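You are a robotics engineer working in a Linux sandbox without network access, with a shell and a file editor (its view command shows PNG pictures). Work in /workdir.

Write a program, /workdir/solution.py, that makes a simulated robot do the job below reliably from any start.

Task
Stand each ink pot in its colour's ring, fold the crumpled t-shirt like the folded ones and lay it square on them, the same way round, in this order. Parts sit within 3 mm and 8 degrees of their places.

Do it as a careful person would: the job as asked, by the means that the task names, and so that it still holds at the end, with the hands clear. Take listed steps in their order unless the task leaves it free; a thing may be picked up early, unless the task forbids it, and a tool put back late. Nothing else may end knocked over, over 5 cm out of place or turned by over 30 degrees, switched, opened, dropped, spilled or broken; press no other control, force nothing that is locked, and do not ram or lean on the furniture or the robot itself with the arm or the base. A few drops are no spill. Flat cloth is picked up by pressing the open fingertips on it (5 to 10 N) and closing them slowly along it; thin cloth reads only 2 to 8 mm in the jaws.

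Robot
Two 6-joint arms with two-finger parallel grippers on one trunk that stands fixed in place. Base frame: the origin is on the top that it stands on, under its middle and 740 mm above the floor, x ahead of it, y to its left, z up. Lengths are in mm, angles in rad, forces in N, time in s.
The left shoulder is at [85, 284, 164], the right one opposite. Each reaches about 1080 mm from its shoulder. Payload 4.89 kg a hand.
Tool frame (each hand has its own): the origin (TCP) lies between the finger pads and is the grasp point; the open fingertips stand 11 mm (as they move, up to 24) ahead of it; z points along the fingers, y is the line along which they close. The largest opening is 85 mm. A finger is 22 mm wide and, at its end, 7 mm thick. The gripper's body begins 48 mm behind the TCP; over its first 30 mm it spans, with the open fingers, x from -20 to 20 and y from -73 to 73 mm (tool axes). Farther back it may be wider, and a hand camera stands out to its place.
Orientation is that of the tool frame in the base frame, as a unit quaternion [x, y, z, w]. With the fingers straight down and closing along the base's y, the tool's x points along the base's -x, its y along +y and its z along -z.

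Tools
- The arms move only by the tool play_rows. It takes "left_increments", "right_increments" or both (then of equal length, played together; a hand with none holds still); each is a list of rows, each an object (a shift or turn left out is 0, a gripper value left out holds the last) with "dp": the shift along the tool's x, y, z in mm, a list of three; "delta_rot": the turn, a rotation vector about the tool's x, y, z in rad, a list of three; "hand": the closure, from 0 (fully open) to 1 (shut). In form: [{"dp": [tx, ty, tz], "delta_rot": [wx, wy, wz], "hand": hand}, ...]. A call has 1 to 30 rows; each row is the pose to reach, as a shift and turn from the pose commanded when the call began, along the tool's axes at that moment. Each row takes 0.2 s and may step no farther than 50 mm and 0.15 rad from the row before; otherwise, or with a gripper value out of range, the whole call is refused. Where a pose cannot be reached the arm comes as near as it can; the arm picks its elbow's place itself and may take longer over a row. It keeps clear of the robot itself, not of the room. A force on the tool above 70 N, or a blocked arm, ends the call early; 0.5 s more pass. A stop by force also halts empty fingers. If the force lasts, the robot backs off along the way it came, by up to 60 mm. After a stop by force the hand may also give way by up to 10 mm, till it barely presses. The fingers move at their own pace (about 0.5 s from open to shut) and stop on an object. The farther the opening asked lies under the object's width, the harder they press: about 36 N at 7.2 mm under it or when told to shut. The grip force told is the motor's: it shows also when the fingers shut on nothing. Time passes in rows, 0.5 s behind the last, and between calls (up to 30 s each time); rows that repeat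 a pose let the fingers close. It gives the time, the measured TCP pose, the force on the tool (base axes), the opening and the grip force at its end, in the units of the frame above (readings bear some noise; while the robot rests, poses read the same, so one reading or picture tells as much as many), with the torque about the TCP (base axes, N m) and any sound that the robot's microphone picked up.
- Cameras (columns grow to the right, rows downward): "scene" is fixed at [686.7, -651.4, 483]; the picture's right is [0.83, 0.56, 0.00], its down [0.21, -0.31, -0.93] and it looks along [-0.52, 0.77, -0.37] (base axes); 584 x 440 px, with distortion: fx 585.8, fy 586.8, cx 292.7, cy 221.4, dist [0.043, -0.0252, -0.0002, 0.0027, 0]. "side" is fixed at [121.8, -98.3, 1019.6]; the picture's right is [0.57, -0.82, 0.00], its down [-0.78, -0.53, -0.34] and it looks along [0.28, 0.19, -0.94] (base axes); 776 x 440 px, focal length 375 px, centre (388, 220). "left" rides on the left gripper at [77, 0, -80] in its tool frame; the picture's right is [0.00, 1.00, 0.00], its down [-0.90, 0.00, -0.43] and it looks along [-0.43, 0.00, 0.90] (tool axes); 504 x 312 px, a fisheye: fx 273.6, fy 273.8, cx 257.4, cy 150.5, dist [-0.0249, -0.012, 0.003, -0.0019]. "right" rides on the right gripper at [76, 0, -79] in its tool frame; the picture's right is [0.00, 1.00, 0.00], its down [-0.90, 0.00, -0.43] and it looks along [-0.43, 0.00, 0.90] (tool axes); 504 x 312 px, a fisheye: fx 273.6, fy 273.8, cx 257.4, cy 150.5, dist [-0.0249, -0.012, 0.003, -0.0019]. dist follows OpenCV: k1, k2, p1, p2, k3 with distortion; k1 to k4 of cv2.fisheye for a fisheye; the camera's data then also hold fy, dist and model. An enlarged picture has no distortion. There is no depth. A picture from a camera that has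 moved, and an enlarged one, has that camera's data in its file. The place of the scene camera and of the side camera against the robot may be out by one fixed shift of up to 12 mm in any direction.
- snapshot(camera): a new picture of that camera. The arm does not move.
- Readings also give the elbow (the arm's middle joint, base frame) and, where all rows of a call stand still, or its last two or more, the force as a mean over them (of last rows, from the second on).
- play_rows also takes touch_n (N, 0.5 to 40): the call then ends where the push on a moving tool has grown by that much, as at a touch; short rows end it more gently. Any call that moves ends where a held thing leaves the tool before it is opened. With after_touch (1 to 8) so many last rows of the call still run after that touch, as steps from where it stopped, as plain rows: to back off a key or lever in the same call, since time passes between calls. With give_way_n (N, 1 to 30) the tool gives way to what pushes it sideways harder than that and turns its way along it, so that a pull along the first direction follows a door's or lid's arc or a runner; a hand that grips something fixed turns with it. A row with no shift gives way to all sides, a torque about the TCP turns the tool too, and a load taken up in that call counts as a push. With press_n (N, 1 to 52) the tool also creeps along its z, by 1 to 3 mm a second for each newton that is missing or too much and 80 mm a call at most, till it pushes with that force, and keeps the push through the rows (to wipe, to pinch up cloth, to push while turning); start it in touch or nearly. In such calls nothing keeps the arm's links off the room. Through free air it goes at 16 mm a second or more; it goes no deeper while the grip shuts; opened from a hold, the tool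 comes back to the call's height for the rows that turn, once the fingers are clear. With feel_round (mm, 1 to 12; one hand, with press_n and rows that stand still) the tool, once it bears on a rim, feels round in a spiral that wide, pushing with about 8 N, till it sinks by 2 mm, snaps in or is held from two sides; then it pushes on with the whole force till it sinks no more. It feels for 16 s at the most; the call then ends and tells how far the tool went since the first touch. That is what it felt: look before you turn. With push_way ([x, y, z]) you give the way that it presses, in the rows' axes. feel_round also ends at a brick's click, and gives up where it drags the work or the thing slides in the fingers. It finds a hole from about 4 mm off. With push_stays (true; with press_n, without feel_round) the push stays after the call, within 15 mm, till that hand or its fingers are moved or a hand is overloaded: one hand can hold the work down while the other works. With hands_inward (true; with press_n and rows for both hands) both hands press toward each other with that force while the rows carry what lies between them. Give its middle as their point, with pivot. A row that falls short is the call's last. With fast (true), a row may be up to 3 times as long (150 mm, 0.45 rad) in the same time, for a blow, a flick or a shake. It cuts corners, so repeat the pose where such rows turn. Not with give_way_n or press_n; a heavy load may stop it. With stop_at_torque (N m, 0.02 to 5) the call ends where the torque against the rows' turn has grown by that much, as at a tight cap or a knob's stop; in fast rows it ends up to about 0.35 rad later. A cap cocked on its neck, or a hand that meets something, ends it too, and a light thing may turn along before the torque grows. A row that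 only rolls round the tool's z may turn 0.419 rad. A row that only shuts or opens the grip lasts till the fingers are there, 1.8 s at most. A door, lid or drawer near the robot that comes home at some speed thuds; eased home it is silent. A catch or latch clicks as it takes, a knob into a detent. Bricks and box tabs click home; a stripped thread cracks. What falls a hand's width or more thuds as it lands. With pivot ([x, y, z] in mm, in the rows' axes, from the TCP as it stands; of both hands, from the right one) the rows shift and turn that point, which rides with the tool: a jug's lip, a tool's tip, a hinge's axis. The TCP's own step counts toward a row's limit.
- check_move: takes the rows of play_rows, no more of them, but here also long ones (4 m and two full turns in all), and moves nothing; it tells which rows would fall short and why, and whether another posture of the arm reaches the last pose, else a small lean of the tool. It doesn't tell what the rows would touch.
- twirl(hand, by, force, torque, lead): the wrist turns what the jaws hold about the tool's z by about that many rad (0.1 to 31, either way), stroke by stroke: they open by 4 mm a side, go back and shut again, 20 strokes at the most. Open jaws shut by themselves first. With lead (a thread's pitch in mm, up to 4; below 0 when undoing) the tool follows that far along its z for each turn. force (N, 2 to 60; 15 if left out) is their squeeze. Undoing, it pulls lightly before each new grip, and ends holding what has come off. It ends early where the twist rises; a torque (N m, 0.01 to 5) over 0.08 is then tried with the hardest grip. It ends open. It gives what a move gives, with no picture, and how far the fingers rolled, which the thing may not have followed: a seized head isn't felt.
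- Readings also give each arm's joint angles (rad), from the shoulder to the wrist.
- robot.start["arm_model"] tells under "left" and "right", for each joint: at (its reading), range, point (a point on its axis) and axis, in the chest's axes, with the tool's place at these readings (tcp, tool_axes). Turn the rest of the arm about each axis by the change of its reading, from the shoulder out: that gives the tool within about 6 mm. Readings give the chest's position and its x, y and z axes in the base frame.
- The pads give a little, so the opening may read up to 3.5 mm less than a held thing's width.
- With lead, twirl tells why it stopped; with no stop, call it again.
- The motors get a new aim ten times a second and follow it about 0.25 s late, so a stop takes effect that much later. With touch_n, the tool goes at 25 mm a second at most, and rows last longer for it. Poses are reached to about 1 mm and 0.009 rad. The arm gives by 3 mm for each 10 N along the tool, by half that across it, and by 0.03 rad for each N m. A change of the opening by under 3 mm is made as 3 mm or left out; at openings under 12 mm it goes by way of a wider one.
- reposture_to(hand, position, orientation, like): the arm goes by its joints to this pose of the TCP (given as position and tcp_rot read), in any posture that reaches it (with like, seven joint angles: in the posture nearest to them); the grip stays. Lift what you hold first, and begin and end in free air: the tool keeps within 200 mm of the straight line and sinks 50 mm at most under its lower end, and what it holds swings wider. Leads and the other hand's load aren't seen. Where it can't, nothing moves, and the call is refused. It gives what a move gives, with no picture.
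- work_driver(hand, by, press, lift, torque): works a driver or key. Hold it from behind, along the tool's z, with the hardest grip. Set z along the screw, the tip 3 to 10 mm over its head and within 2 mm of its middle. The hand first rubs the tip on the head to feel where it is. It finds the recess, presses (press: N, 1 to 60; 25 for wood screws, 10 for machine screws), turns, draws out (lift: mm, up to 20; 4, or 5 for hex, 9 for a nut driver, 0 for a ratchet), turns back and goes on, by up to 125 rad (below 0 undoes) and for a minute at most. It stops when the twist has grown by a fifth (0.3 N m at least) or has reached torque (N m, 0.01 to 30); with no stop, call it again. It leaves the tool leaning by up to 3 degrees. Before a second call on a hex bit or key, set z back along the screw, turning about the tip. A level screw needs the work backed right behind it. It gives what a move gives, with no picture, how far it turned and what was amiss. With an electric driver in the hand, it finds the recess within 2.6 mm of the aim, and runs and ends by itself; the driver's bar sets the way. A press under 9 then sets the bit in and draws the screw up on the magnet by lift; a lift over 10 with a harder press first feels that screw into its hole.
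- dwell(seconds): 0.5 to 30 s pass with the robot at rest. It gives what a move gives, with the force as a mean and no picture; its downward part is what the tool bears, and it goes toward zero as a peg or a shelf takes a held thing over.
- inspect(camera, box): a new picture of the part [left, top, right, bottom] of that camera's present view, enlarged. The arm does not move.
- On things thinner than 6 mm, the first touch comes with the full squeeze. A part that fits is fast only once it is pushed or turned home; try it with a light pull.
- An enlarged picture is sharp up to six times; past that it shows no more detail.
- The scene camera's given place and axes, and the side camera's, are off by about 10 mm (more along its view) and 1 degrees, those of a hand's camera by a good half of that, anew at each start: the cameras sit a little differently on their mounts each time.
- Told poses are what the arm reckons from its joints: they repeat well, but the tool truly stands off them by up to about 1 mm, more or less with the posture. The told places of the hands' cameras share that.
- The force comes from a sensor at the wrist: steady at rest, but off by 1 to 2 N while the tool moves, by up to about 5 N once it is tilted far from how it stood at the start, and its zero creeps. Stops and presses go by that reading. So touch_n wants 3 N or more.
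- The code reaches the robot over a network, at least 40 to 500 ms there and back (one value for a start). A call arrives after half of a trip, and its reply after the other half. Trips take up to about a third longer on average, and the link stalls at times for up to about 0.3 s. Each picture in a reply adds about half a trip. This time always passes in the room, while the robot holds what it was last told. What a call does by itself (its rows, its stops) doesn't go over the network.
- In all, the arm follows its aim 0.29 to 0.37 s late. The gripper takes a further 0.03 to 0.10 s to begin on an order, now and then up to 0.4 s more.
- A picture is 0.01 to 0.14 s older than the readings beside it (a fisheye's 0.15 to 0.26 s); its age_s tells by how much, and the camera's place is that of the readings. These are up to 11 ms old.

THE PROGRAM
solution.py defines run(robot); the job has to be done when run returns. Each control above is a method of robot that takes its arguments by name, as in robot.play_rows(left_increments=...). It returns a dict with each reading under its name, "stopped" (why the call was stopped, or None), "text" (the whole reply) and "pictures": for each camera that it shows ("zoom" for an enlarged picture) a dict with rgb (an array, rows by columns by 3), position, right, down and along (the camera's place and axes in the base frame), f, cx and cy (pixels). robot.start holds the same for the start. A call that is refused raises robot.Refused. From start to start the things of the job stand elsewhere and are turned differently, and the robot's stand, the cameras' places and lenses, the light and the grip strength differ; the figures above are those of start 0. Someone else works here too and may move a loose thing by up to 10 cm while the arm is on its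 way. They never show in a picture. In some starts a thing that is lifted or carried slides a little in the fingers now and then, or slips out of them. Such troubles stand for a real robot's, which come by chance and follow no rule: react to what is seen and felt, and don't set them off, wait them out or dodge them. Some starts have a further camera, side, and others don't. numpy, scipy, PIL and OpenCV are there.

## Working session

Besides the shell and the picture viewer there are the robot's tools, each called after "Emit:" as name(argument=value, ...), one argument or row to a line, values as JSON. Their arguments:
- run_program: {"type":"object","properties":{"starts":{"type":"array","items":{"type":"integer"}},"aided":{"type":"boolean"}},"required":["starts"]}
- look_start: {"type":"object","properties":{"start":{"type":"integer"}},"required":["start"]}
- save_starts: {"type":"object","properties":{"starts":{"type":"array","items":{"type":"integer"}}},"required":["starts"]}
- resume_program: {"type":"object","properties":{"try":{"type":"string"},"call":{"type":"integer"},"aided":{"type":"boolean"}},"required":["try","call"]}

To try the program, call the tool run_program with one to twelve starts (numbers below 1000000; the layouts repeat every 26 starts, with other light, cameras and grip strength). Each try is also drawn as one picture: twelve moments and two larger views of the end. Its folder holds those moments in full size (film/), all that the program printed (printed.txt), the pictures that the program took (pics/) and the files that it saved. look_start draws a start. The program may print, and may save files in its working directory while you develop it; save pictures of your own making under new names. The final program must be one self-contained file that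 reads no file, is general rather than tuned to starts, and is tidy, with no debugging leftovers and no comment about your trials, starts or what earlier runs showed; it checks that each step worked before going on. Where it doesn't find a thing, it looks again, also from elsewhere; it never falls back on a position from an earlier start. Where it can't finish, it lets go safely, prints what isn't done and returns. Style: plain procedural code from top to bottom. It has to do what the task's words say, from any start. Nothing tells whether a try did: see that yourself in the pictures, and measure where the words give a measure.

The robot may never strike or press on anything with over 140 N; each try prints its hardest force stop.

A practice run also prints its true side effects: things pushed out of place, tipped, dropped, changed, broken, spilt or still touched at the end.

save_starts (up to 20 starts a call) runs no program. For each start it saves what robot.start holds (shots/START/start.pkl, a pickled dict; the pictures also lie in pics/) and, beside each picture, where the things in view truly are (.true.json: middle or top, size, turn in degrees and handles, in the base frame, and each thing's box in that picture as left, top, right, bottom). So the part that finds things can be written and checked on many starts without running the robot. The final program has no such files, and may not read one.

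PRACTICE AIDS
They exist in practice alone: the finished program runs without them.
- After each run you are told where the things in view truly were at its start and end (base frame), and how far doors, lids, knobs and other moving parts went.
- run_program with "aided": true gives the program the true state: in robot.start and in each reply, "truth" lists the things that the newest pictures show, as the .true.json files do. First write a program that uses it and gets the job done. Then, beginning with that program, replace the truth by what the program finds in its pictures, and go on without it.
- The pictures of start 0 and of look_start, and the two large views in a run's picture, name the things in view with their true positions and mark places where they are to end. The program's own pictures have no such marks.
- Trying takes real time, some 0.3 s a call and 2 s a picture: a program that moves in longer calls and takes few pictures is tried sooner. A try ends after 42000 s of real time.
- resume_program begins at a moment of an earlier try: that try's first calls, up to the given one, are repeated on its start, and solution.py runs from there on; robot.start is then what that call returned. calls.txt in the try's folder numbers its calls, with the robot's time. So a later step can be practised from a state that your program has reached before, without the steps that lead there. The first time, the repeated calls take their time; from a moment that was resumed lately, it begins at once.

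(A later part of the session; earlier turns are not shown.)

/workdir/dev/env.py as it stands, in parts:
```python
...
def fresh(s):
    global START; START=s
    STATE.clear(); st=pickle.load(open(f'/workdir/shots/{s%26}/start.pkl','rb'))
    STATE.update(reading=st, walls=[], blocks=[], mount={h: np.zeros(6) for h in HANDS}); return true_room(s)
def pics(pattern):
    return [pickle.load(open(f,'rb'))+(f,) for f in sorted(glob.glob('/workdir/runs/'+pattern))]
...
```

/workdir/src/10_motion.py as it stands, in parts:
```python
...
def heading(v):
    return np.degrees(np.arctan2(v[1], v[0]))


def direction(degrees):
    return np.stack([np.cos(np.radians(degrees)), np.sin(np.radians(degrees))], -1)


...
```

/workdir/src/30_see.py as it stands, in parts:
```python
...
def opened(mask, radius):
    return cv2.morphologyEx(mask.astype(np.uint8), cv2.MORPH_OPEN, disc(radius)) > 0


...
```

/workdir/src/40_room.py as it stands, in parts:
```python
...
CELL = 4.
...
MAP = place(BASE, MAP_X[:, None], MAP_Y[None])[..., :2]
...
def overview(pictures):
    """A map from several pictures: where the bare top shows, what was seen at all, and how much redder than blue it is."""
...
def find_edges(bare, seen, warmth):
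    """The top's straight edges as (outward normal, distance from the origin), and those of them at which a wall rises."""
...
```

```bash
cd /workdir; cat src/80_shirt.py src/90_run.py; cat dev/devlib.py; cat dev/build.sh dev/release.sh; cat dev/env.py
```

```text
# ---------------------------------------------------------------- handling the shirt

PILE_TOP = 42.


def holds_cloth(hand):
    return width(hand) > 0.8


def pinch(tracks, patch, opening, thickness=0.8):
    """Pinch the cloth's edge where the two tracks begin, unless it no longer lies as `patch` says. A hand that gets less than
    `thickness` tries again, deeper. Returns hand -> poses along the tracks, or None if the cloth is not held."""
    cost, plan = plan_grips(tracks)
    log('plan', cost, plan and {h: [np.r_[p, 57 * R[:2, 2]].round().astype(int).tolist() for p, R in (v[0], v[-1])] for h, v in plan.items()})  # DEV
    plan and why_room(rows_through(plan, {hand: poses[0] for hand, poses in plan.items()}))  # DEV
    if plan is None or room_of(plan) < TIGHT:
        raise GiveUp('the arms have no room to work the t-shirt where it lies')
    grips = {hand: poses[0] for hand, poses in plan.items()}
    if travel({hand: raised(grip, 50) for hand, grip in grips.items()}, 100, dict.fromkeys(HANDS, opening)):
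        return None
    # After a fresh look that this check asked for, the look counts.
    STATE['looked again'] = not STATE['looked again'] and has_moved('left', patch, grips['left'][0])
    if STATE['looked again']:
        return None
    if dev_skip('cloth'): raise GiveUp('DEV STOP')  # DEV
    for deeper in (0., 1.5):
        play({hand: [raised(grip, z - deeper) for z in (25, 10, 5, 0, 1.5)] for hand, grip in grips.items()}, {hand: [None] * 4 + [0] for hand in grips})
        grips = {hand: grip for hand, grip in grips.items() if width(hand) <= (0.8 if deeper else thickness)}
        if not grips:
            return plan
        move({hand: [raised(grip, 3), raised(grip, 30)] for hand, grip in grips.items()}, openings=dict.fromkeys(grips, opening + 8))
    let_go(opening)
    return None


def follow(plan, part, step=45., **options):
    """Carry the cloth along part of a plan. Returns whether both hands got there and still hold it."""
    why = move({hand: poses[part] for hand, poses in plan.items()}, step, **options)
    return not why and all(holds_cloth(hand) for hand in HANDS)


def let_go(opening=38.):
    jaws(HANDS, opening)
    move({hand: [raised(pose(hand), 35)] for hand in HANDS})


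def set_down():
    """After a mishap: lower whatever is still held onto the table, and let go of it."""
    for hand in filter(holds_cloth, HANDS):
        move({hand: [(at(pose(hand)[0], min(pose(hand)[0][2], 110)), pose(hand)[1])]}, 40)
    let_go()


def swing_down(patch, pinches, F):
    """Take the heap by its sleeves, and swing it down face down with the hem in the open."""
    plan = pinch(sleeve_tracks(pinches, F), patch, 48)
    if plan is None:
        return False
    swing = len(SWING) - 1
    done = follow(plan, slice(1, -swing))
    dev_scene('hang')  # DEV
    done = done and follow(plan, slice(-swing, None), 149, fast=True)
    let_go(45) if done else set_down()
    return done


def lay_flat(patch, F, flat):
    plan = pinch(hem_tracks(hem_corners(patch, F), flat), patch, 34)
    if plan is None:
        return False
    done = follow(plan, slice(1, None))
    let_go(40) if done else set_down()
    return done


def pay_out(plan, opening):
    """Open the jaws and go on to the plan's end, so that the edge that stood between them is laid flat; then lift them."""
    jaws(HANDS, opening)
    move({hand: [poses[-1], raised(poses[-1], 35)] for hand, poses in plan.items()}, [18, 48])


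def look_at_pile(near):
    """The pile's frame and half sides. It and the rack are then kept clear of."""
    tag('pile')  # DEV
    for attempt in range(3):
        patch = look_at_cloth(near, outward('left', near) + 45 * attempt, 165 + 50 * attempt, PILE_TOP - 4, keep_off=[])
        near, half = find_pile(patch)
        if patch['area'] > 0.88 * 4 * half.prod() and patch['plain'] > 0.9:
            STATE['blocks'] = [(STATE['rack'], RACK_HALF, POT_TOP + SEAT), (near, half, PILE_TOP)]
            return near, half
    raise GiveUp('the pile is not to be seen clearly')


def look_at_shirt(F, u):
    return look_at_cloth(place(F, u, 0), F[2], 255)


def lies_flat(patch, F, hem):
    """Whether the shirt shows its whole length, and its whole width below the sleeves."""
    q = local(F, patch['points'])
    edges = np.array([extent(q, 1, u) for u in hem + np.arange(40, 221, 30)])
    log('   flat? hem', hem, 'edges', edges.T, 'printed', print_area(patch))  # DEV
    return abs(hem + LENGTH) < 25 and abs(abs(edges) - BODY).max() < 22


def spread_shirt(heap, pile, half):
    """Turn the heap into a shirt that lies flat on its face. Returns its patch and its frame."""
    for attempt in range(5):
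        tag('heap')  # DEV
        patch = look_at_cloth(heap, outward('left', heap) + 45 * attempt, 255 if attempt else 190, 8.)
        heap, pinches = patch['points'].mean(0), find_sleeves(patch['outline'])
        if pinches is None:
            continue
        where, flat = choose_places(pinches, pile, half, PILE_TOP)
        dev_keep(swung=where, flat=flat, pile=pile, half=half)  # DEV
        if not swing_down(patch, pinches, where):
            continue
        for _ in range(5):
            tag('flat' if where is flat else 'swung')  # DEV
            patch = look_at_shirt(where, 0)
            heap = patch['points'].mean(0)
            if where is flat:
                F, hem = shirt_frame(patch, flat)
                if print_area(patch) > 300:
                    break
                if lies_flat(patch, F, hem):
                    return patch, F
            if lay_flat(patch, where, flat):
                where = flat
    raise GiveUp('the t-shirt could not be spread out')


def fold_side(patch, F, side, line):
    """Fold one side in at `line` from the middle. Returns the new patch and frame."""
    tag('side')  # DEV
    for _ in range(4):
        holds = side_holds(patch, F, side, line)
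        log('holds', holds)  # DEV
        plan = pinch(side_tracks(F, side, holds, line), patch, 34)
        if plan is not None:
            let_go(34) if follow(plan, slice(1, None), 30) else set_down()
        patch = look_at_shirt(F, -LENGTH / 2)
        F, _ = shirt_frame(patch, F)
        if (side * local(F, patch['points'])[:, 1]).max() < line + 30:
            return patch, F
    raise GiveUp('a side of the t-shirt could not be folded in')


def fold_in_half(patch, F, length):
    """Fold the hem up, so that this length is left. Returns the new patch."""
    tag('half')  # DEV
    for _ in range(4):
        F, _ = shirt_frame(patch, F)
        dev_keep(F=F, patch=patch)  # DEV
        q = local(F, patch['points'])
        vs = extent(q, 1, q[:, 0].min() + 35, 8)[::-1] - [16, -16]
        plan = pinch(half_tracks(F, [(edge_at(q, 0, 0, v + np.arange(-9, 10, 3)), v) for v in vs], length), patch, 42)
        done = plan is not None and follow(plan, slice(1, -1), 40)
        pay_out(plan, 26) if done else set_down()
        patch = look_at_cloth(place(F, -length / 2, 0), F[2], 170, 12.) if done else look_at_shirt(F, -LENGTH / 2)
        log('packet', local(F, patch['points']).min(0), local(F, patch['points']).max(0))  # DEV
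        if np.ptp(local(F, patch['points'])[:, 0]) < length + 40:
            return patch, F
    raise GiveUp('the t-shirt could not be folded in half')


def lay_on_pile(patch, F, pile, half):
    tag('packet')  # DEV
    for _ in range(4):
        q = local(F, patch['points'])
        middle = extent(q, 1, q[:, 0].min() + 40, 20).mean()
        creases = [place(F, edge_at(q, 0, 0, middle + side * np.arange(HOLD - 25, HOLD + 6, 5)), middle + side * HOLD) for side in (1, -1)]
        dev_keep(F=F, patch=patch, creases=creases)  # DEV
        plan = pinch(packet_tracks(frame_between(*creases), pile, half, PILE_TOP), patch, 48, 6)
        if plan is not None:
            if not follow(plan, slice(1, -1), 40):
                raise GiveUp('the folded t-shirt was lost on its way to the pile')
            pay_out(plan, 34)
            return
        patch = look_at_cloth(patch['points'].mean(0), F[2], 230, 12.)
    raise GiveUp('the folded t-shirt could not be picked up')


def fold_shirt(heap, pile):
    if len(STATE['calibrated']) == 1:
        match_camera(other_hand(STATE['calibrated'][0]), heap)
    pile, half = look_at_pile(pile)
    patch, F = spread_shirt(heap, pile, half)
    for side in (1, -1):
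        patch, F = fold_side(patch, F, side, half[1] - 2)
    pile, half = look_at_pile(pile)
    patch, F = fold_in_half(patch, F, 2 * half[0] + 4)
    lay_on_pile(patch, F, pile, half)
    tag('end')  # DEV
    q = local(pile, look_at_cloth(pile, pile[2], 175, PILE_TOP + 8, keep_off=[])['points'])
    log('end', q.min(0), q.max(0), half); dev_end(pile)  # DEV
    if (abs(q) - half).max() > 25:
        raise GiveUp('the folded t-shirt does not lie square on the pile')


# ---------------------------------------------------------------- the job

def put_all_down():
    """Lower whatever the hands still hold till it bears, let go of it, and lift them clear."""
    holding = [hand for hand in HANDS if holds_cloth(hand) and STATE['reading'][hand + '_finger_force'] > 5]
    for hand in holding:
        p, R = pose(hand)
        move({hand: [(at(p, min(p[2], 110)), R), (at(p, GRIP_HEIGHT - 6), R)]}, touch_n=5)
    jaws(HANDS, 60)
    move({hand: [(at(pose(hand)[0], max(pose(hand)[0][2], LOOK_HEIGHT)), pose(hand)[1])] for hand in HANDS})


def run(robot):
    STATE.update({'robot': robot, 'reading': robot.start, 'walls': [(np.array([-1., 0.]), 235.)], 'blocks': [], 'edges': [],
                  'mount': {hand: np.zeros(6) for hand in HANDS}, 'looked again': False})
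    note_truth(robot.start)  # DEV
    left_to_do = ['stand the ink pots in their rings', 'fold the t-shirt and lay it on the pile']
    try:
        pictures, rack, heap, pile = survey()
        patch = cloth_patch(pictures, heap, 10.)
        stand_pots(pictures, rack, np.vstack([patch['outline'][::8], patch['points'][::150]]) if patch else np.zeros((0, 2)))
        left_to_do.pop(0)
        if dev_skip('shirt'): return  # DEV
        fold_shirt(heap, pile)
        print('Done: the ink pots stand in their rings, and the t-shirt lies folded on the pile.')
    except (GiveUp, robot.Refused) as reason:
        log('GAVE UP', str(reason))  # DEV
        print(f'Stopped: {reason}. Not done: {"; ".join(left_to_do)}.')
        put_all_down()

import os, time, pickle, json, threading
START = int(os.getcwd().split('start')[-1].split('_')[0]) if 'start' in os.getcwd() else 0
T0 = time.time()
def fmt(x):
    if isinstance(x, dict): return {k: fmt(v) for k, v in x.items()}
    if isinstance(x, (list, tuple)): return [fmt(v) for v in x]
    return np.round(np.asarray(x, float), 1).tolist() if isinstance(x, (np.ndarray, np.floating, float)) else x
def log(*a):
    with open('log.txt', 'a') as f: print(*[fmt(x) for x in a], file=f)
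def _bark():
    log('WATCHDOG'); os._exit(3)
_dog = threading.Timer(float(os.environ.get('DOG', 5400)), _bark); _dog.daemon = True; _dog.start()
def log_call(paths, first, options):
    r = STATE['reading']; STATE['ncall'] = STATE.get('ncall', 0) + 1
    err = {h: np.linalg.norm(pose(h)[0]-paths[h][:first+30][-1][0]) for h in paths}
    log(f"  #{STATE['ncall']} t={r['time_s']} real={time.time()-T0:.0f} rows={len(next(iter(paths.values())))}", options or '',
        *[f"{h[0]}:{np.round(pose(h)[0]).astype(int).tolist()} e={err[h]:.0f} F={np.round(r[h+'_force'],1).tolist()} {r.get(h+'_torque') if options else ''} w={width(h)}" for h in paths], (r['stopped'] or '')[:80], r.get('sound') or '')
    if max(err.values()) > 10 and not options.get('press_n') and not options.get('touch_n'):
        log('  TEXT', r['text'][:200].replace('\n', ' | '), '...', r['text'][-400:].replace('\n', ' | '))
        pickle.dump((paths, {k: v for k, v in r.items() if k != 'pictures'}), open(f"short{STATE['ncall']}.pkl", 'wb'))
def note_truth(r):
    for t in r.get('truth') or []: STATE.setdefault('truth', {})[t['name']] = t
def note_picture(p, reply):
    STATE['ncall'] = STATE.get('ncall', 0) + 1; note_truth(reply)
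    os.makedirs('my', exist_ok=True); STATE['nkeep'] = STATE.get('nkeep', 0) + 1
    n = f"my/{STATE['nkeep']:03d}_{STATE.get('tag', 'pic')}"
    cv2.imwrite(n + '.png', p['rgb'][:, :, ::-1])
    pickle.dump((p, {k: v for k, v in STATE['reading'].items() if k not in ('pictures', 'arm_model')}, dict(STATE.get('truth', {}))), open(n + '.pkl', 'wb'))
    log('  pic', n, 'call', STATE['ncall'])
def tag(t): STATE['tag'] = t
def true_shirt(tag=''):
    t = STATE.get('truth', {}).get('crumpled cream t-shirt')
    if t: log(tag, 'TRUTH', {k: np.round(v).astype(int).tolist() if isinstance(v, list) else v for k, v in t.items() if k not in ('name', 'box', 'corners')})
def true_at(name):
    t = STATE.get('truth', {}).get(name)
    return None if t is None else np.array(t['centre'])
def dev_scene(t='mid', cam='scene'):
    r = STATE['robot'].snapshot(camera=cam); note_truth(r); STATE['ncall'] += 1
    os.makedirs('my', exist_ok=True); STATE['nkeep'] = STATE.get('nkeep', 0) + 1
    cv2.imwrite(f"my/{STATE['nkeep']:03d}_{t}.png", r['pictures'][cam]['rgb'][:, :, ::-1])
RACK_AT = {0:(377,-175,0),1:(285,-36,45),2:(532,211,45),3:(327,-325,0),5:(327,-225,0),9:(214,-107,45),11:(532,211,45),12:(567,246,45),14:(567,246,45),15:(532,211,45),16:(567,246,45),21:(532,211,45),22:(277,-175,0),23:(377,-275,0),24:(327,-225,0),25:(327,-225,0)}
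def table_frame(s=None):
    x, y, a = RACK_AT.get((START if s is None else s) % 26, RACK_AT[0])
    return frame(place(frame((x, y), -a), -377, 175), -a)
def true_room(s=None):
    T = table_frame(s); U, V = direction(T[2]), direction(T[2] + 90)
    STATE['walls'] = [(np.array([-1., 0]), 235.), (-U, -U @ place(T, -235, 0)[:2]), (V, V @ place(T, 0, 825)[:2])]
    return T
def variant():
    for f in ([] if 'V' in os.environ else sorted(os.listdir('/workdir/queue'))):
        try: os.rename('/workdir/queue/' + f, 'variant_' + f)
        except OSError: continue
        log('VARIANT', f, time.strftime('%H:%M:%S')); return f
    return os.environ.get('V', 'A')
def dev_pot(p):
    P = [np.array(t['centre']) for n, t in STATE.get('truth', {}).items() if n.endswith(' ink pot')]
    return None if p is None or not P else min((q[:2] - p for q in P), key=np.linalg.norm)
def dev_outline(p, patch, z):
    if patch is None: return
    im = p['rgb'][:, :, ::-1].copy(); im[p['clear'] == 0] //= 2
    for x, y in project(p, np.c_[patch['outline'], np.full(len(patch['outline']), z)])[::2]: cv2.circle(im, (int(round(x)), int(round(y))), 0, (255, 0, 255))
    cv2.imwrite(f"my/{STATE['nkeep']:03d}_{STATE.get('tag')}_o.jpg", im)
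def dev_keep(**kw):
    K = STATE.setdefault('kept', {}); K.update(kw)
    pickle.dump((dict(K), {k: v for k, v in STATE.items() if k in ('walls', 'blocks', 'edges', 'mount', 'rack', 'ncall', 'nkeep')}), open(f"keep{STATE['ncall']}.pkl", 'wb')); log('KEPT at call', STATE['ncall'])
def why_room(paths):
    B = {}
    for h in HANDS:
        p, R = zip(*paths.get(h, [pose(h)])); balls, room = arm_balls(h, p, R); B[h] = balls; m = balls[:, 2:]; k = balls[:, 2:FINGER_BALLS]
        parts = dict(joint=room, table=(k[..., 2] - k[..., 3]).min(1) + 12, self=gap_between(balls[:, WRIST_BALLS:], balls[:, :9]), trunk=gap_between(m, TRUNK_BALLS))
        parts.update({f'wall{j}': ((lambda g: g if n[0] > -.3 else np.minimum(g - 25, np.hypot(np.maximum(g - 72, 0), np.maximum(abs(m[..., 2] - 222) - 25, 0))))(l - m[..., :2] @ n) - m[..., 3]).min(1) + 6 for j, (n, l) in enumerate(STATE['walls'])})
        parts.update({f'block{j}': (np.hypot(outside(k, F, half), np.maximum(k[..., 2] - top, 0)) - k[..., 3]).min(1) + 12 for j, (F, half, top) in enumerate(STATE['blocks'])})
        low = {k: (int(v.min()), int(v.argmin()), p[v.argmin()].round().tolist()) for k, v in parts.items() if v.min() < 20}
        low and log('      why', h, len(p), low)
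    g = gap_between(B['left'], B['right']); g.min() < 20 and log('      why arms', g.min(), int(g.argmin()))
DEVOPT = dict(skip=set(), offsets={})
def dev_skip(what): return what in DEVOPT['skip']
def dev_offset(k): return np.array(DEVOPT['offsets'].pop(k, (0., 0.)))
def dev_end(pile):
    if not DEVOPT.get('end'): return
    best = None
    for yaw in pile[2] + np.array([-90, 90, -60, -120, 180]):
        R = down(yaw, 38); p = at(pile, 55) - 270 * (R @ [-0.43, 0, 0.9]) - R @ [77., 0, -80]
        if room_alone('left', p, R)[0] > 20:
            try: travel_alone('left', (p, R), opening=OPENING)
            except GiveUp: return
            tag('endside'); take('left', [110, 50, 400, 260]); return
def dev_topple(hands, colours, pots, heap):
    done = []
    for k in DEVOPT.get('topple', ()):
        if pots[k] is None: continue
        STATE['blocks'] = [(STATE['rack'], RACK_HALF, RACK_TOP)] + [(frame(p, 0), 12., 54.) for n, p in pots.items() if n != k and p is not None]
        grip = pick_pot(k, hands, colours, pots, heap)
        if grip:
            pitch = np.degrees(np.arcsin(pose(grip[0])[1][2, 0]))
            pots[k] = put_pot_down(grip[0], neighbours_of(k, pots, heap), pitch - 55 if pitch > -5 else pitch + 55); leave_pot(grip[0]); done.append(k)
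    pots.update(dict.fromkeys(done)); done and log('TOPPLED', done)
#!/bin/bash
# build.sh extra files...
cd /workdir; cat src/[0-9]*.py dev/devlib.py "$@" > solution.py; python3 -m py_compile solution.py && echo built; date
#!/bin/bash
# the clean, self-contained program
cd /workdir; cat src/[0-9]*.py | grep -v '# DEV$' > solution.py; python3 -m py_compile solution.py && python3 -m pyflakes solution.py 2>/dev/null; grep -nE '\b(log|tag|dev_[a-z]+|true_[a-z]+|why_room|note_[a-z]+)\(' solution.py | grep -v 'np\.log('; wc -l solution.py; date
"exec this: loads src + devlib into the caller's globals, logs to stdout"
import os,sys,glob,pickle
os.makedirs('/tmp/e_start0',exist_ok=True); os.chdir('/tmp/e_start0')
for f in sorted(glob.glob('/workdir/src/[0-9]*.py'))+['/workdir/dev/devlib.py']: exec(compile(open(f).read(),f,'exec'))
sys.path.insert(0,'/workdir/dev'); from mont import mont
def log(*a):
    if not os.environ.get('QUIET'): print(*[fmt(x) for x in a])
def fresh(s):
    global START; START=s
    STATE.clear(); st=pickle.load(open(f'/workdir/shots/{s%26}/start.pkl','rb'))
    STATE.update(reading=st, walls=[], blocks=[], mount={h: np.zeros(6) for h in HANDS}); return true_room(s)
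def pics(pattern):
    return [pickle.load(open(f,'rb'))+(f,) for f in sorted(glob.glob('/workdir/runs/'+pattern))]
def show(ims,cols,labs=None,name='a'): mont([np.clip(i,0,255).astype(np.uint8) for i in ims],cols,f'/workdir/view/{name}.png',labs or ['']*len(ims))
np.set_printoptions(precision=1,suppress=True,linewidth=170)
```

```bash
cd /workdir; cp -r src src_bak_0250; export OMP_NUM_THREADS=1; ls runs | tail -14; cat > /tmp/t1.py <<'E'
exec(open('/workdir/dev/env.py').read())
fresh(113)
P=[p[0] for p in pics('037_start113*/my/*_survey.pkl')]
for n in range(2,len(P)+1):
    bare,seen,warmth=overview(P[:n])
    labels, count = ndimage.label(opened(bare, 3))
    sizes=np.bincount(labels.ravel())[1:]*CELL**2
    top = np.isin(labels, 1 + np.nonzero(sizes > 250 ** 2)[0])
    outer = MAP[top & ~ndimage.binary_erosion(top)]
    rim = MAP[top & ndimage.binary_dilation(seen & ~top) & ndimage.binary_erosion(seen, iterations=5)]
    e,w=find_edges(bare,seen,warmth)
    N=direction(135.)
    print(n,[(round(heading(a)),round(b)) for a,b in e], 'pct',np.percentile(outer@N,[95,97,99,100]), np.histogram(rim@N,np.arange(300,480,10))[0])
E
python3 /tmp/t1.py
```

```text
036_start83
036_start87
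037_start100
037_start101
037_start102
037_start104
037_start107
037_start108
037_start109
037_start111
037_start112
037_start113
037_start114
037_start117
2 [(134, 380), (-45, 429)] pct [373.4 373.4 376.2 376.2] [  2   2   2   2   1   3   3 127   0   0   0   0   0   0   0   0   0]
3 [(46, 1083), (136, 367), (-44, 431)] pct [373.4 373.4 376.2 376.2] [  2   2   2   2   2   2   2 127   0   0   0   0   0   0   0   0   0]
4 [(46, 1083), (-44, 430)] pct [373.4 376.2 396.  396. ] [  2   2   2   2   2   2   2 127   0  28   0   0   0   0   0   0   0]
5 [(46, 1079), (-44, 430)] pct [379.  381.8 396.  396. ] [  3   2   2   2   2   2   2 112  21  28   0   0   0   0   0   0   0]
6 [(46, 1080), (-44, 430)] pct [379.  381.8 396.  396. ] [  3   2   2   2   2   2   2 113  21  28   0   0   0   0   0   0   0]
7 [(46, 1080), (-44, 431)] pct [379.  381.8 396.  396. ] [  3   2   2   2   2   2   2 113  21  28   0   0   0   0   0   0   0]
8 [(46, 1080), (-44, 431)] pct [381.8 381.8 396.  396. ] [ 3  2  2  2  2  2  2 60 71 28  0  0  0  0  0  0  0]
9 [(44, 1082), (134, 388), (-45, 426)] pct [381.8 381.8 396.  396. ] [ 3  2  2  2  2  2  2 60 71 28  0  0  0  0  0  0  0]
```

```bash
cd /workdir; for s in 107 111 117 104; do echo == $s; grep -E "^(frame|holds|look|packet|end|GAVE|pile)|flat\?" runs/037_start$s*/log.txt | cut -c1-260 | tail -22; done
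```

```text
== 107
look left 0.0 [367.2, 100.0]
pile [311.4, 466.7, 0.9] [217.2, 182.3] scoops [-1.0, 8.6] votes x10 -21.5
look left 0.0 [420.3, 100.0]
look left 2.4 [903.9, 100.0]
look left 3.2 [1351.4, 100.0]
frame [319.8, -157.9, -88.9] hem -416.2 tips [[-1.3, 48.6], [1.3, -49.6]] edges [[-149.5, 125.0], [-190.5, 189.2], [-161.5, 167.0], [-162.6, 163.0], [-160.9, 155.7]]
   flat? hem -416.2 edges [[-161.0, -161.6, -162.1, -162.7, -163.3, -162.4, -161.5], [157.2, 159.6, 162.0, 162.9, 163.8, 164.7, 167.1]] printed 0.0
holds [[-395.0, 156.2], [-110.0, 189.5]]
look left 2.3 [1080.5, 100.0]
frame [329.9, -157.0, -85.0] hem -432.0 tips [[3.0, 50.2], [-2.5, -48.4]] edges [[-125.6, 92.5], [-185.8, 98.5], [-147.1, 110.5], [-141.1, 119.2], [-131.5, 106.2]]
holds [[-399.0, 111.3], [-110.0, 100.2]]
look left 2.0 [1050.9, 100.0]
frame [353.0, -156.0, -81.7] hem -437.8 tips [[4.1, 50.2], [-4.1, -48.7]] edges [[-115.4, 90.4], [-180.3, 94.4], [-137.8, 114.0], [-125.2, 123.6], [-112.8, 113.5]]
holds [[-382.1, 117.6], [-110.0, 93.9]]
look left 1.8 [1075.3, 100.0]
frame [357.4, -154.3, -81.7] hem -436.5 tips [[5.1, 49.0], [-5.1, -49.0]] edges [[-115.3, 90.9], [-184.0, 98.2], [-140.9, 117.5], [-129.1, 127.1], [-116.0, 123.7]]
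holds [[-383.8, 123.3], [-110.0, 100.0]]
look left 1.9 [1069.2, 100.0]
frame [386.4, -154.8, -78.8] hem -437.5 tips [[2.9, 48.5], [-3.0, -47.8]] edges [[-121.0, 87.9], [-186.7, 93.5], [-144.4, 109.5], [-136.3, 115.8], [-127.9, 113.0]]
GAVE UP a side of the t-shirt could not be folded in
== 111
pile [363.5, 615.1, 0.9] [217.4, 181.3] scoops [-0.9, 9.6] votes x10 -22.6
look left 0.0 [427.8, 100.0]
look left 2.4 [959.9, 100.0]
look left 2.2 [1420.9, 99.5]
frame [398.9, 373.3, 76.7] hem -440.8 tips [[0.6, 51.1], [-0.5, -53.6]] edges [[-141.5, 134.3], [-187.9, 194.8], [-163.2, 168.3], [-159.9, 163.9], [-158.6, 154.7]]
   flat? hem -440.8 edges [[-161.8, -159.3, -158.6, -159.4, -160.8, -162.6, -163.3], [152.1, 155.8, 158.6, 162.6, 165.2, 166.3, 167.4]] printed 0.0
holds [[-422.2, 149.8], [-110.0, 198.9]]
look left 1.9 [935.2, 100.0]
frame [396.9, 369.5, 72.4] hem -435.5 tips [[-5.2, 51.8], [5.5, -54.0]] edges [[-179.3, 76.9], [-198.9, 75.8], [-182.0, 73.2], [-185.1, 72.9], [-6.0, 70.3]]
holds [[-370.0, 9.1], [-110.0, 198.2]]
look left 1.7 [791.3, 100.0]
frame [403.1, 366.2, 76.7] hem -442.1 tips [[-0.3, 50.3], [0.0, -54.4]] edges [[-91.4, 78.5], [-88.2, 83.9], [-77.3, 90.5], [-86.0, 97.8], [-130.1, 101.0]]
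holds [[-391.3, 130.2], [-110.0, 88.3]]
look left 1.9 [801.6, 100.0]
frame [403.2, 366.1, 76.9] hem -441.0 tips [[0.4, 49.6], [-0.4, -55.2]] edges [[-92.4, 77.9], [-87.4, 83.3], [-78.9, 91.1], [-92.4, 99.0], [-125.8, 101.9]]
holds [[-400.4, 126.8], [-110.0, 86.8]]
look left 1.9 [809.6, 100.0]
frame [403.9, 366.5, 77.2] hem -441.2 tips [[0.9, 49.5], [-0.9, -55.2]] edges [[-92.7, 78.3], [-87.7, 83.8], [-78.5, 92.1], [-93.8, 100.5], [-124.9, 103.5]]
holds [[-401.3, 125.9], [-110.0, 87.6]]
look left 1.9 [814.3, 100.0]
frame [402.7, 367.2, 77.5] hem -441.8 tips [[0.7, 49.6], [-0.7, -55.3]] edges [[-92.1, 77.9], [-88.3, 83.5], [-78.7, 93.1], [-93.8, 101.3], [-125.3, 104.8]]
GAVE UP a side of the t-shirt could not be folded in
== 117
look left 0.0 [366.3, 100.0]
pile [364.7, 615.8, 1.8] [217.3, 180.9] scoops [-1.1, 9.5] votes x10 -22.6
look left 0.0 [429.0, 100.0]
look left 2.8 [956.7, 100.0]
look left 2.2 [1401.2, 100.0]
frame [387.8, 373.3, 77.2] hem -432.8 tips [[-1.5, 50.4], [1.8, -52.5]] edges [[-147.6, 135.2], [-186.9, 204.3], [-163.7, 166.7], [-159.6, 162.8], [-154.7, 151.9]]
   flat? hem -432.8 edges [[-156.5, -156.5, -158.7, -160.0, -162.2, -162.9, -163.4], [150.8, 156.0, 159.7, 162.0, 163.9, 164.7, 166.6]] printed 0.0
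holds [[-424.2, 146.0], [-110.0, 205.4]]
look left 2.0 [1071.6, 100.0]
frame [383.7, 371.6, 72.1] hem -435.8 tips [[-7.0, 49.5], [7.2, -51.9]] edges [[-184.3, 72.8], [-201.5, 67.9], [-184.7, 63.8], [-188.9, 58.8], [-194.5, 63.1]]
holds [[-406.8, 193.2], [-110.0, 199.4]]
look left 1.8 [685.8, 100.0]
frame [395.1, 371.4, 74.9] hem -438.9 tips [[-2.4, 53.2], [2.4, -50.1]] edges [[-90.1, 78.3], [-87.8, 75.9], [-82.6, 76.3], [-80.4, 75.0], [-72.5, 80.6]]
look left 0.0 [367.9, 100.0]
pile [365.0, 614.8, 0.9] [217.2, 181.2] scoops [-0.9, 9.6] votes x10 -22.5
frame [394.9, 371.6, 74.9] hem -439.0 tips [[-2.2, 52.8], [2.2, -50.6]] edges [[-90.7, 77.7], [-88.2, 75.5], [-82.8, 76.1], [-80.3, 75.1], [-72.1, 81.0]]
look left 0.8 [360.2, 100.0]
packet [-233.3, -87.6] [-7.5, 83.5]
look left 2.1 [408.8, 100.0]
end [-121.7, -102.2] [122.1, 96.3] [108.6, 90.6]
== 104
look left 0.0 [365.0, 100.0]
pile [364.9, 615.2, 1.8] [217.0, 180.8] scoops [-0.5, 10.1] votes x10 -22.7
look left 0.0 [418.8, 100.0]
look left 2.6 [894.2, 97.7]
look left 2.2 [1353.6, 100.0]
frame [374.0, 359.1, 79.5] hem -422.5 tips [[-0.2, 50.3], [0.2, -51.3]] edges [[-146.2, 131.5], [-186.3, 200.0], [-161.4, 163.7], [-159.1, 160.4], [-159.3, 149.8]]
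   flat? hem -422.5 edges [[-156.6, -157.0, -158.1, -159.3, -159.7, -160.4, -161.1], [151.1, 155.1, 158.8, 161.1, 161.2, 163.2, 164.0]] printed 0.0
holds [[-409.1, 143.8], [-110.0, 200.1]]
look left 2.3 [1068.0, 100.0]
frame [370.4, 358.9, 79.4] hem -430.0 tips [[-0.5, 51.6], [0.5, -51.6]] edges [[-149.3, 88.0], [-189.5, 90.3], [-163.8, 90.0], [-159.7, 89.8], [-159.8, 92.4]]
holds [[-402.5, 163.3], [-110.0, 192.4]]
look left 2.3 [776.7, 100.0]
frame [379.0, 355.3, 80.3] hem -433.5 tips [[-0.2, 50.7], [0.2, -50.6]] edges [[-90.9, 88.4], [-90.7, 89.1], [-89.6, 90.6], [-93.0, 91.9], [-93.2, 95.7]]
look left 0.0 [366.9, 100.0]
pile [365.1, 614.8, 0.9] [217.1, 182.4] scoops [-2.3, 9.6] votes x10 -24.0
frame [379.0, 355.3, 80.3] hem -433.5 tips [[-0.2, 50.7], [0.2, -50.6]] edges [[-90.9, 88.3], [-90.7, 89.1], [-89.7, 90.6], [-93.1, 91.9], [-93.2, 95.7]]
look left 1.4 [397.6, 100.0]
packet [-228.8, -91.8] [-8.6, 103.0]
look left 2.1 [432.7, 100.0]
end [-113.8, -112.3] [117.1, 99.3] [108.5, 91.2]
```

```bash
cd /workdir; export OMP_NUM_THREADS=1; cat dev/stages.py; python3 dev/stages.py 037 107 111 117 104 2>&1 | tail -5
```

```text
"stages.py RUN STARTS: rectified views of each look, in the flat frame"
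import os,re; os.environ['QUIET']='1'
exec(open('/workdir/dev/env.py').read())
ims=[];labs=[]
for s in sys.argv[2:]:
    run=f'{sys.argv[1]}_start{s}'; L=open(f'/workdir/runs/{run}/log.txt').read().split('\n'); fresh(int(s))
    F=[np.array(eval(l[6:l.index(']')+1])) for l,n in zip(L,L[1:]) if l.startswith('frame [') and 'flat?' in n][-1]
    names=[f[:-6] for f in sorted(glob.glob(f'/workdir/runs/{run}/my/*_o.jpg'))]
    names=[n for n in names if n.endswith('flat')][-1:]+[n for n in names if n[-4:] in('side','half')][:3]; row=[]
    for n in names:
        p=pickle.load(open(n+'.pkl','rb'))[0]; us,vs=np.arange(40,-480,-1.6),np.arange(230,-230,-1.6)
        im=plan_view(p,F,us,vs,5.)[0]; im=np.clip(im*190/np.percentile(im[100:180,130:160],70),0,255).astype(np.uint8)
        for v in (-89,0,89): im[::4,int((230-v)/1.6)]=(255,0,0)
        for u in (0,-220,-430): im[int((40-u)/1.6),::4]=(255,0,0)
        row.append(im); labs.append(s+n[-9:])
    ims+=row+[0*im]*(4-len(row)); labs+=['']*(4-len(row))
show(ims,4,labs)
```

View /workdir/view/a.png

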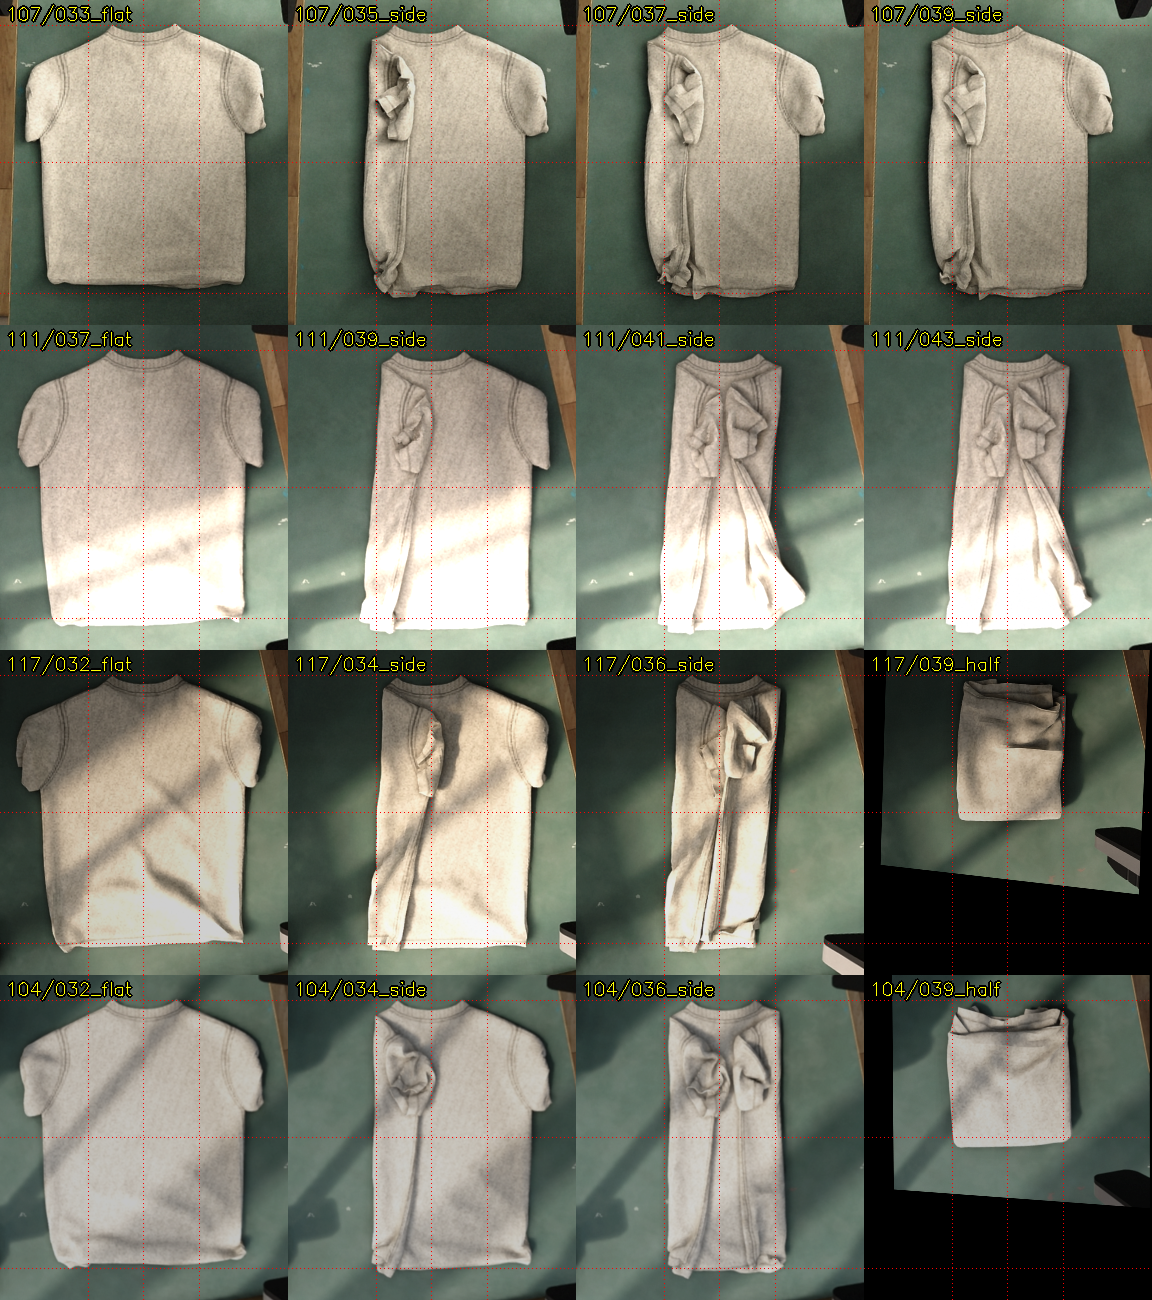

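```bash
cd /workdir; grep -vE "^   (round|travel|   why)|^  #" runs/037_start112*/log.txt | cut -c1-200 | sed -n '14,75p'; echo; grep -vE "^   (round|frame)" runs/037_start100*/log.txt | cut -c1-230 | tail -28
```

```text
  pic my/007_rackl call 13
  pic my/008_rackl call 15
  pic my/009_rackl call 17
mount left [6.0, 3.1, 6.7] [-3.0, 1.4, 0.1] rms x10 0.7 [5, 4, 5]
colours x10 [[0.0, -0.0], [-10.0, 0.1], [-6.0, -8.0], [4.5, -8.9], [9.9, -1.2]] pots {0: [304.9, -35.9], 1: [510.3, -18.0], 2: [417.4, -95.4], 3: [157.8, -112.6], 4: [406.5, -15.3]}
pot plan [[3.0, 'r', 0.0, True], [28.7, 'l', 0.0, True], [39.2, 'r', -18.0, True]]
  pic my/010_pot call 19
pot 2 [417.4, -95.9] truth [-0.4, 0.9]
  pic my/011_pot call 21
pot 2 [417.1, -95.8] truth [-0.1, 0.8]
pot plan [[2.1, 'r', 0.0, True], [27.6, 'l', 0.0, True], [38.1, 'r', -18.0, True]]
  pic my/012_pot call 28
pot 4 [406.6, -16.3] truth [-1.6, 0.3]
  pic my/013_pot call 30
pot 4 [406.8, -16.9] truth [-1.8, 0.9]
pot plan [[32.7, 'l', 0.0, True], [39.6, 'r', 18.0, True], [52.3, 'r', -18.0, True]]
  pic my/014_pot call 37
pot 0 [248.0, -66.3] truth [-0.0, 2.3]
TOPPLED [2, 4]
  pic my/015_search call 40
  pic my/016_search call 42
  pic my/017_search call 44
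pot plan [[1.2, 'r', 0.0, True], [28.6, 'l', 0.0, True], [37.2, 'r', -18.0, True]]
  pic my/018_pot call 46
pot 2 None truth None
  pic my/019_search call 49
  pic my/020_search call 51
  pic my/021_search call 53
  pic my/022_search call 55
  pic my/023_search call 57
  pic my/024_search call 59
  pic my/025_search call 61
lying [469.1, -271.1] unlike x100 24.1
  pic my/026_lying call 63
  pic my/027_lying call 64
  lies [469.1, -269.1, 40.0] score x10 29.6 agree 100.0 widths x10 [-6.0, -6.0, -6.0, -7.0, -7.0, -7.0, -6.0, -7.0, -7.0, -7.0, -7.0, -8.0, -4.0, -5.0, -9.0, -8.0, -18.0, -9.0, -15.0, -15.0, -11.0, -1
lying plan [469.1, -269.1, 40.0] 0.0 right -180.0 -32.0 32.0 -58
  pic my/028_search call 72
pot plan [[2.4, 'r', 0.0, True], [28.2, 'l', 0.0, True], [38.4, 'r', 18.0, True]]
  pic my/029_pot call 74
pot 1 [508.9, -18.2] truth [0.1, 1.2]
  pic my/030_pot call 76
pot 1 [509.1, -18.3] truth [-0.1, 1.3]
  pic my/031_ring call 80
ring 1 [323.3, -175.6] expected [323.2, -175.4] colour off x10 0.1
pot plan [[2.3, 'r', 0.0, True], [27.7, 'l', 0.0, True], [38.3, 'r', -18.0, True]]
  pic my/032_pot call 84
pot 4 None truth None
  pic my/033_search call 87
pot plan [[2.3, 'r', 0.0, True], [27.7, 'l', 0.0, True], [38.3, 'r', -18.0, True]]
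  pic my/034_pot call 89
pot 4 None truth None
  pic my/035_search call 92
pot plan [[33.0, 'l', 0.0, True], [39.8, 'r', 18.0, True], [52.1, 'r', -18.0, True]]
  pic my/036_pot call 94
pot 0 [249.0, -66.1] truth [-1.0, 2.1]
  pic my/037_pot call 96
pot 0 [248.7, -66.1] truth [-0.7, 2.1]
  pic my/038_ring call 100
ring 0 [269.6, -175.5] expected [269.3, -175.5] colour off x10 0.0
pot plan [[39.5, 'r', 18.0, True], [60.1, 'r', -18.0, True], [61.0, 'l', 0.0, True]]
  pic my/039_pot call 104

 TRUTH {'centre': [245, 153, 6], 'top_z': 36.0, 'own_corners': [[137, -66, 2], [8, 181, 5], [240, 340, 5], [408, 79, 1]], 'lies_open': 0.8, 'neck': [423, 233, 2]}
frame [433.0, 241.6, 24.6] hem -402.7 tips [[1.7, 44.9], [-0.9, -54.9]] edges [[-142.4, 140.7], [-190.8, 193.6], [-162.1, 163.9], [-157.6, 159.7], [-150.9, 153.7]]
   flat? hem -402.7 edges [[-156.8, -158.4, -158.7, -159.8, -160.8, -161.1, -164.0], [154.0, 156.4, 158.2, 159.8, 161.5, 163.2, 182.4]] printed 0.0
plan 307.8 {'left': [[19, 179, 25, -30, 27], [26, 180, 39, -31, 26]], 'right': [[136, -57, 26, -5, 9], [159, -50, 40, -22, 9]]}
   travel room 20.9
  #97 t=243.0 real=2049 rows=22  l:[18, 178, 76] e=1 F=[1.1, -2.3, 1.5]  w=33.6 r:[137, -58, 74] e=3 F=[0.3, -0.2, -0.5]  w=34.0  
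  pic my/032_flat call 98
   moved? 0.0 of 2889.0
  #99 t=244.8 real=2084 rows=5  l:[19, 178, 27] e=1 F=[1.8, -1.7, 2.4]  w=4.4 r:[135, -57, 28] e=0 F=[-0.1, 0.2, 0.3]  w=4.4  
  #100 t=251.4 real=2231 rows=29  l:[381, 395, 470] e=1 F=[0.9, 0.0, 0.7]  w=4.4 r:[510, 158, 469] e=2 F=[0.1, -0.6, -1.0]  w=4.0  
  #101 t=255.6 real=2334 rows=17  l:[27, 178, 38] e=3 F=[0.8, -1.7, 1.1]  w=4.4 r:[160, -49, 38] e=2 F=[-0.3, 0.2, -0.4]  w=4.0  
  #102 t=256.8 real=2353 rows=1  l:[27, 178, 38] e=0 F=[1.0, -1.6, 1.3]  w=40.4 r:[160, -49, 38] e=0 F=[-0.2, 0.0, -0.2]  w=40.0  
  #103 t=257.7 real=2365 rows=1  l:[27, 178, 73] e=0 F=[1.4, -1.0, 0.4]  w=40.4 r:[160, -48, 73] e=0 F=[-0.3, 0.0, -0.7]  w=40.0  
   travel room 11.5
  #104 t=262.9 real=2377 rows=22  l:[276, 126, 448] e=2 F=[1.3, -0.7, 1.1]  w=85.2 r:[428, -729, 259] e=1 F=[0.6, 0.6, -0.7]  w=40.0  
  pic my/033_flat call 105
look left 0.5 [1337.7, 99.1]
 TRUTH {'centre': [245, 162, 6], 'top_z': 31.0, 'own_corners': [[140, -64, 2], [10, 178, 7], [243, 338, 7], [379, 74, 1]], 'lies_open': 0.9, 'neck': [419, 254, 2]}
frame [433.4, 262.6, 27.9] hem -416.2 tips [[0.3, 50.0], [-0.3, -52.4]] edges [[-141.8, 138.7], [-188.6, 190.5], [-161.2, 164.9], [-157.3, 158.3], [-153.6, 151.1]]
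   flat? hem -416.2 edges [[-155.9, -155.2, -157.2, -158.6, -159.2, -160.6, -161.3], [151.4, 154.2, 156.8, 158.8, 160.8, 162.9, 164.9]] printed 0.0
holds [[-403.2, 149.3], [-110.0, 189.9]]
plan 505.6 {'left': [[6, 190, 27, 17, 9], [55, 130, 37, -28, 17]], 'right': [[261, 371, 27, -17, -9], [331, 239, 40, -24, 4]]}
      why left 11 {'wall0': [8, 0, [6.0, 190.0, 27.0]]}
   travel room -1.3
      why left 46 {'wall0': [-1, 35, [154.0, 101.0, 144.0]]}
GAVE UP the arms have no room to get where they have to
  #106 t=266.0 real=2388 rows=1  l:[276, 126, 448] e=0 F=[1.4, -0.8, 0.5]  w=60.4 r:[428, -728, 259] e=0 F=[0.8, 0.9, -0.4]  w=60.0  
  #107 t=266.9 real=2391 rows=1  l:[276, 126, 448] e=0 F=[1.2, -0.8, 0.8]  w=60.4 r:[428, -728, 259] e=0 F=[0.6, 1.2, -0.6]  w=60.0  
```

```bash
cd /workdir; cat dev/t_pots.py; grep -vE "^   (round|travel|   why)|^  #" runs/037_start108*/log.txt | cut -c1-160 | sed -n '14,60p'
```

```text
import os; os.environ['QUIET']='1'
exec(open('/workdir/dev/env.py').read())
NAMES=dict(black=np.zeros(2),teal=direction(179.),green=direction(-125.),orange=direction(-62.),red=direction(-10.))
from collections import Counter
C=Counter(); errs=[]
for run in sorted(sum([glob.glob('/workdir/runs/'+a+'_start*') for a in sys.argv[1:]],[])):
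    s=int(run.split('start')[-1]); T=fresh(s); U,V=direction(T[2]),direction(T[2]+90)
    STATE['edges']=[(U,U@place(T,570,0)[:2])]+STATE['walls'][1:]
    STATE['rack']=frame(place(T,377,-175),T[2]); n=0
    for p,r,truth,f in pics(os.path.basename(run)+'/my/*.pkl'):
        kind=f[:-4].split('_')[-1]
        if 'clear' not in p or kind not in ('pot','search','rackl','rackr','survey','check'): continue
        n+=1
        if n>45: break
        pots={k:np.array(truth[k+' ink pot']['centre']) for k in NAMES if k+' ink pot' in truth}
        if kind=='check':
            for i,k in enumerate(NAMES):
                ring=ring_places(STATE['rack'])[i]
                if k not in pots: continue
                inn=distance(pots[k],ring)<12
                got=stands_in_ring(p,NAMES[k],pots[k][:2] if inn else ring); C['check',inn,bool(got)]+=1
                if inn!=got: print('CHECK',f[14:],k,inn,got)
            continue
        if kind=='pot':
            p['clear']=finger_mask(p,r[p['hand']+'_width']); k=min(pots,key=lambda k:distance(pots[k],p['tool'][0])); todo=[k]; near,reach=p['tool'][0][:2],130
        else: todo=list(pots); near,reach=STATE['rack'][:2],400
        for k in todo:
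            if on_rack(pots[k]): continue
            got=find_pot(p,NAMES[k],near,reach)
            px=project(p,at(pots[k],49)).astype(int); vis=all(0<=px[i]<p['rgb'].shape[1-i] for i in (0,1)) and p['clear'][px[1],px[0]]>0
            res='none' if got is None else 'ok' if distance(got,pots[k])<(3 if kind=='pot' else 8 if kind=='search' else 25) else 'WRONG'
            C[kind[:4],bool(vis),res]+=1
            if kind=='pot' and res=='ok': errs.append(distance(got,pots[k]))
            if res=='WRONG' or res=='none' and kind=='pot': print(f[14:],k,res,got,pots[k][:2],vis)
print(sorted(C.items(),key=str)); print(np.percentile(errs,[50,90,100])*10)
  pic my/007_rackl call 13
  pic my/008_rackl call 15
  pic my/009_rackl call 17
mount left [7.0, -2.9, -7.0] [-3.8, -5.8, -1.3] rms x10 1.7 [5, 4, 4]
colours x10 [[0.0, -0.0], [-10.0, 0.1], [-6.1, -8.0], [4.7, -8.8], [9.9, -1.4]] pots {0: [533.5, -104.5], 1: [155.0, 36.4], 2: [515.3, 136.6], 3: [411.7, -35.4]
pot plan [[33.2, 'l', 0.0, True], [38.8, 'r', 18.0, True], [53.5, 'r', -18.0, True]]
  pic my/010_pot call 19
pot 0 [531.6, -104.4] truth [1.4, -0.6]
  pic my/011_pot call 21
pot 0 [531.7, -104.4] truth [1.3, -0.6]
pot plan [[17.7, 'r', 0.0, True], [30.0, 'l', 0.0, True], [40.5, 'r', 18.0, True]]
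  pic my/012_pot call 28
pot 1 [154.7, 36.1] truth [0.3, -1.1]
  pic my/013_pot call 30
pot 1 [155.0, 35.7] truth [0.0, -0.7]
pot plan [[2.2, 'r', 0.0, True], [27.9, 'l', 0.0, True], [38.2, 'r', -18.0, True]]
  pic my/014_pot call 37
pot 3 [412.9, -35.3] truth [-1.9, -0.7]
  pic my/015_pot call 39
pot 3 [412.2, -35.1] truth [-1.2, -0.9]
TOPPLED [0, 1, 3]
  pic my/016_search call 46
  pic my/017_search call 48
  pic my/018_search call 50
  pic my/019_search call 52
  pic my/020_search call 54
  pic my/021_search call 56
  pic my/022_search call 58
lying [470.0, -83.7] unlike x100 7.1
lying [162.1, -58.3] unlike x100 16.8
  pic my/023_lying call 60
  pic my/024_lying call 61
  lies [170.1, -54.3, 8.0] score x10 30.0 agree 98.4 widths x10 [-10.0, -10.0, -10.0, -9.0, -5.0, -6.0, -8.0, -7.0, -5.0, -4.0, -5.0, -6.0, -6.0, -5.0, -11.0, -
lying plan [170.1, -54.3, 8.0] 0.0 right 0.0 45.0 32.0 45
  pic my/025_search call 69
  pic my/026_search call 71
pot plan [[200.0, 'r', 0.0, False], [212.5, 'l', 0.0, False], [218.4, 'r', -18.0, False]]
  pic my/027_pot call 73
pot 3 [464.7, -185.9] truth [3.3, 99.9]
pot plan [[201.7, 'r', 0.0, False], [212.9, 'l', 0.0, False], [225.7, 'r', -18.0, False]]
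  pic my/028_pot call 76
pot 3 None truth None
  pic my/029_search call 79
  pic my/030_search call 81
  pic my/031_search call 83
  pic my/032_search call 85
pot plan [[285.4, 'r', 0.0, False], [297.5, 'l', 0.0, False], [376.2, 'r', -18.0, False]]
```

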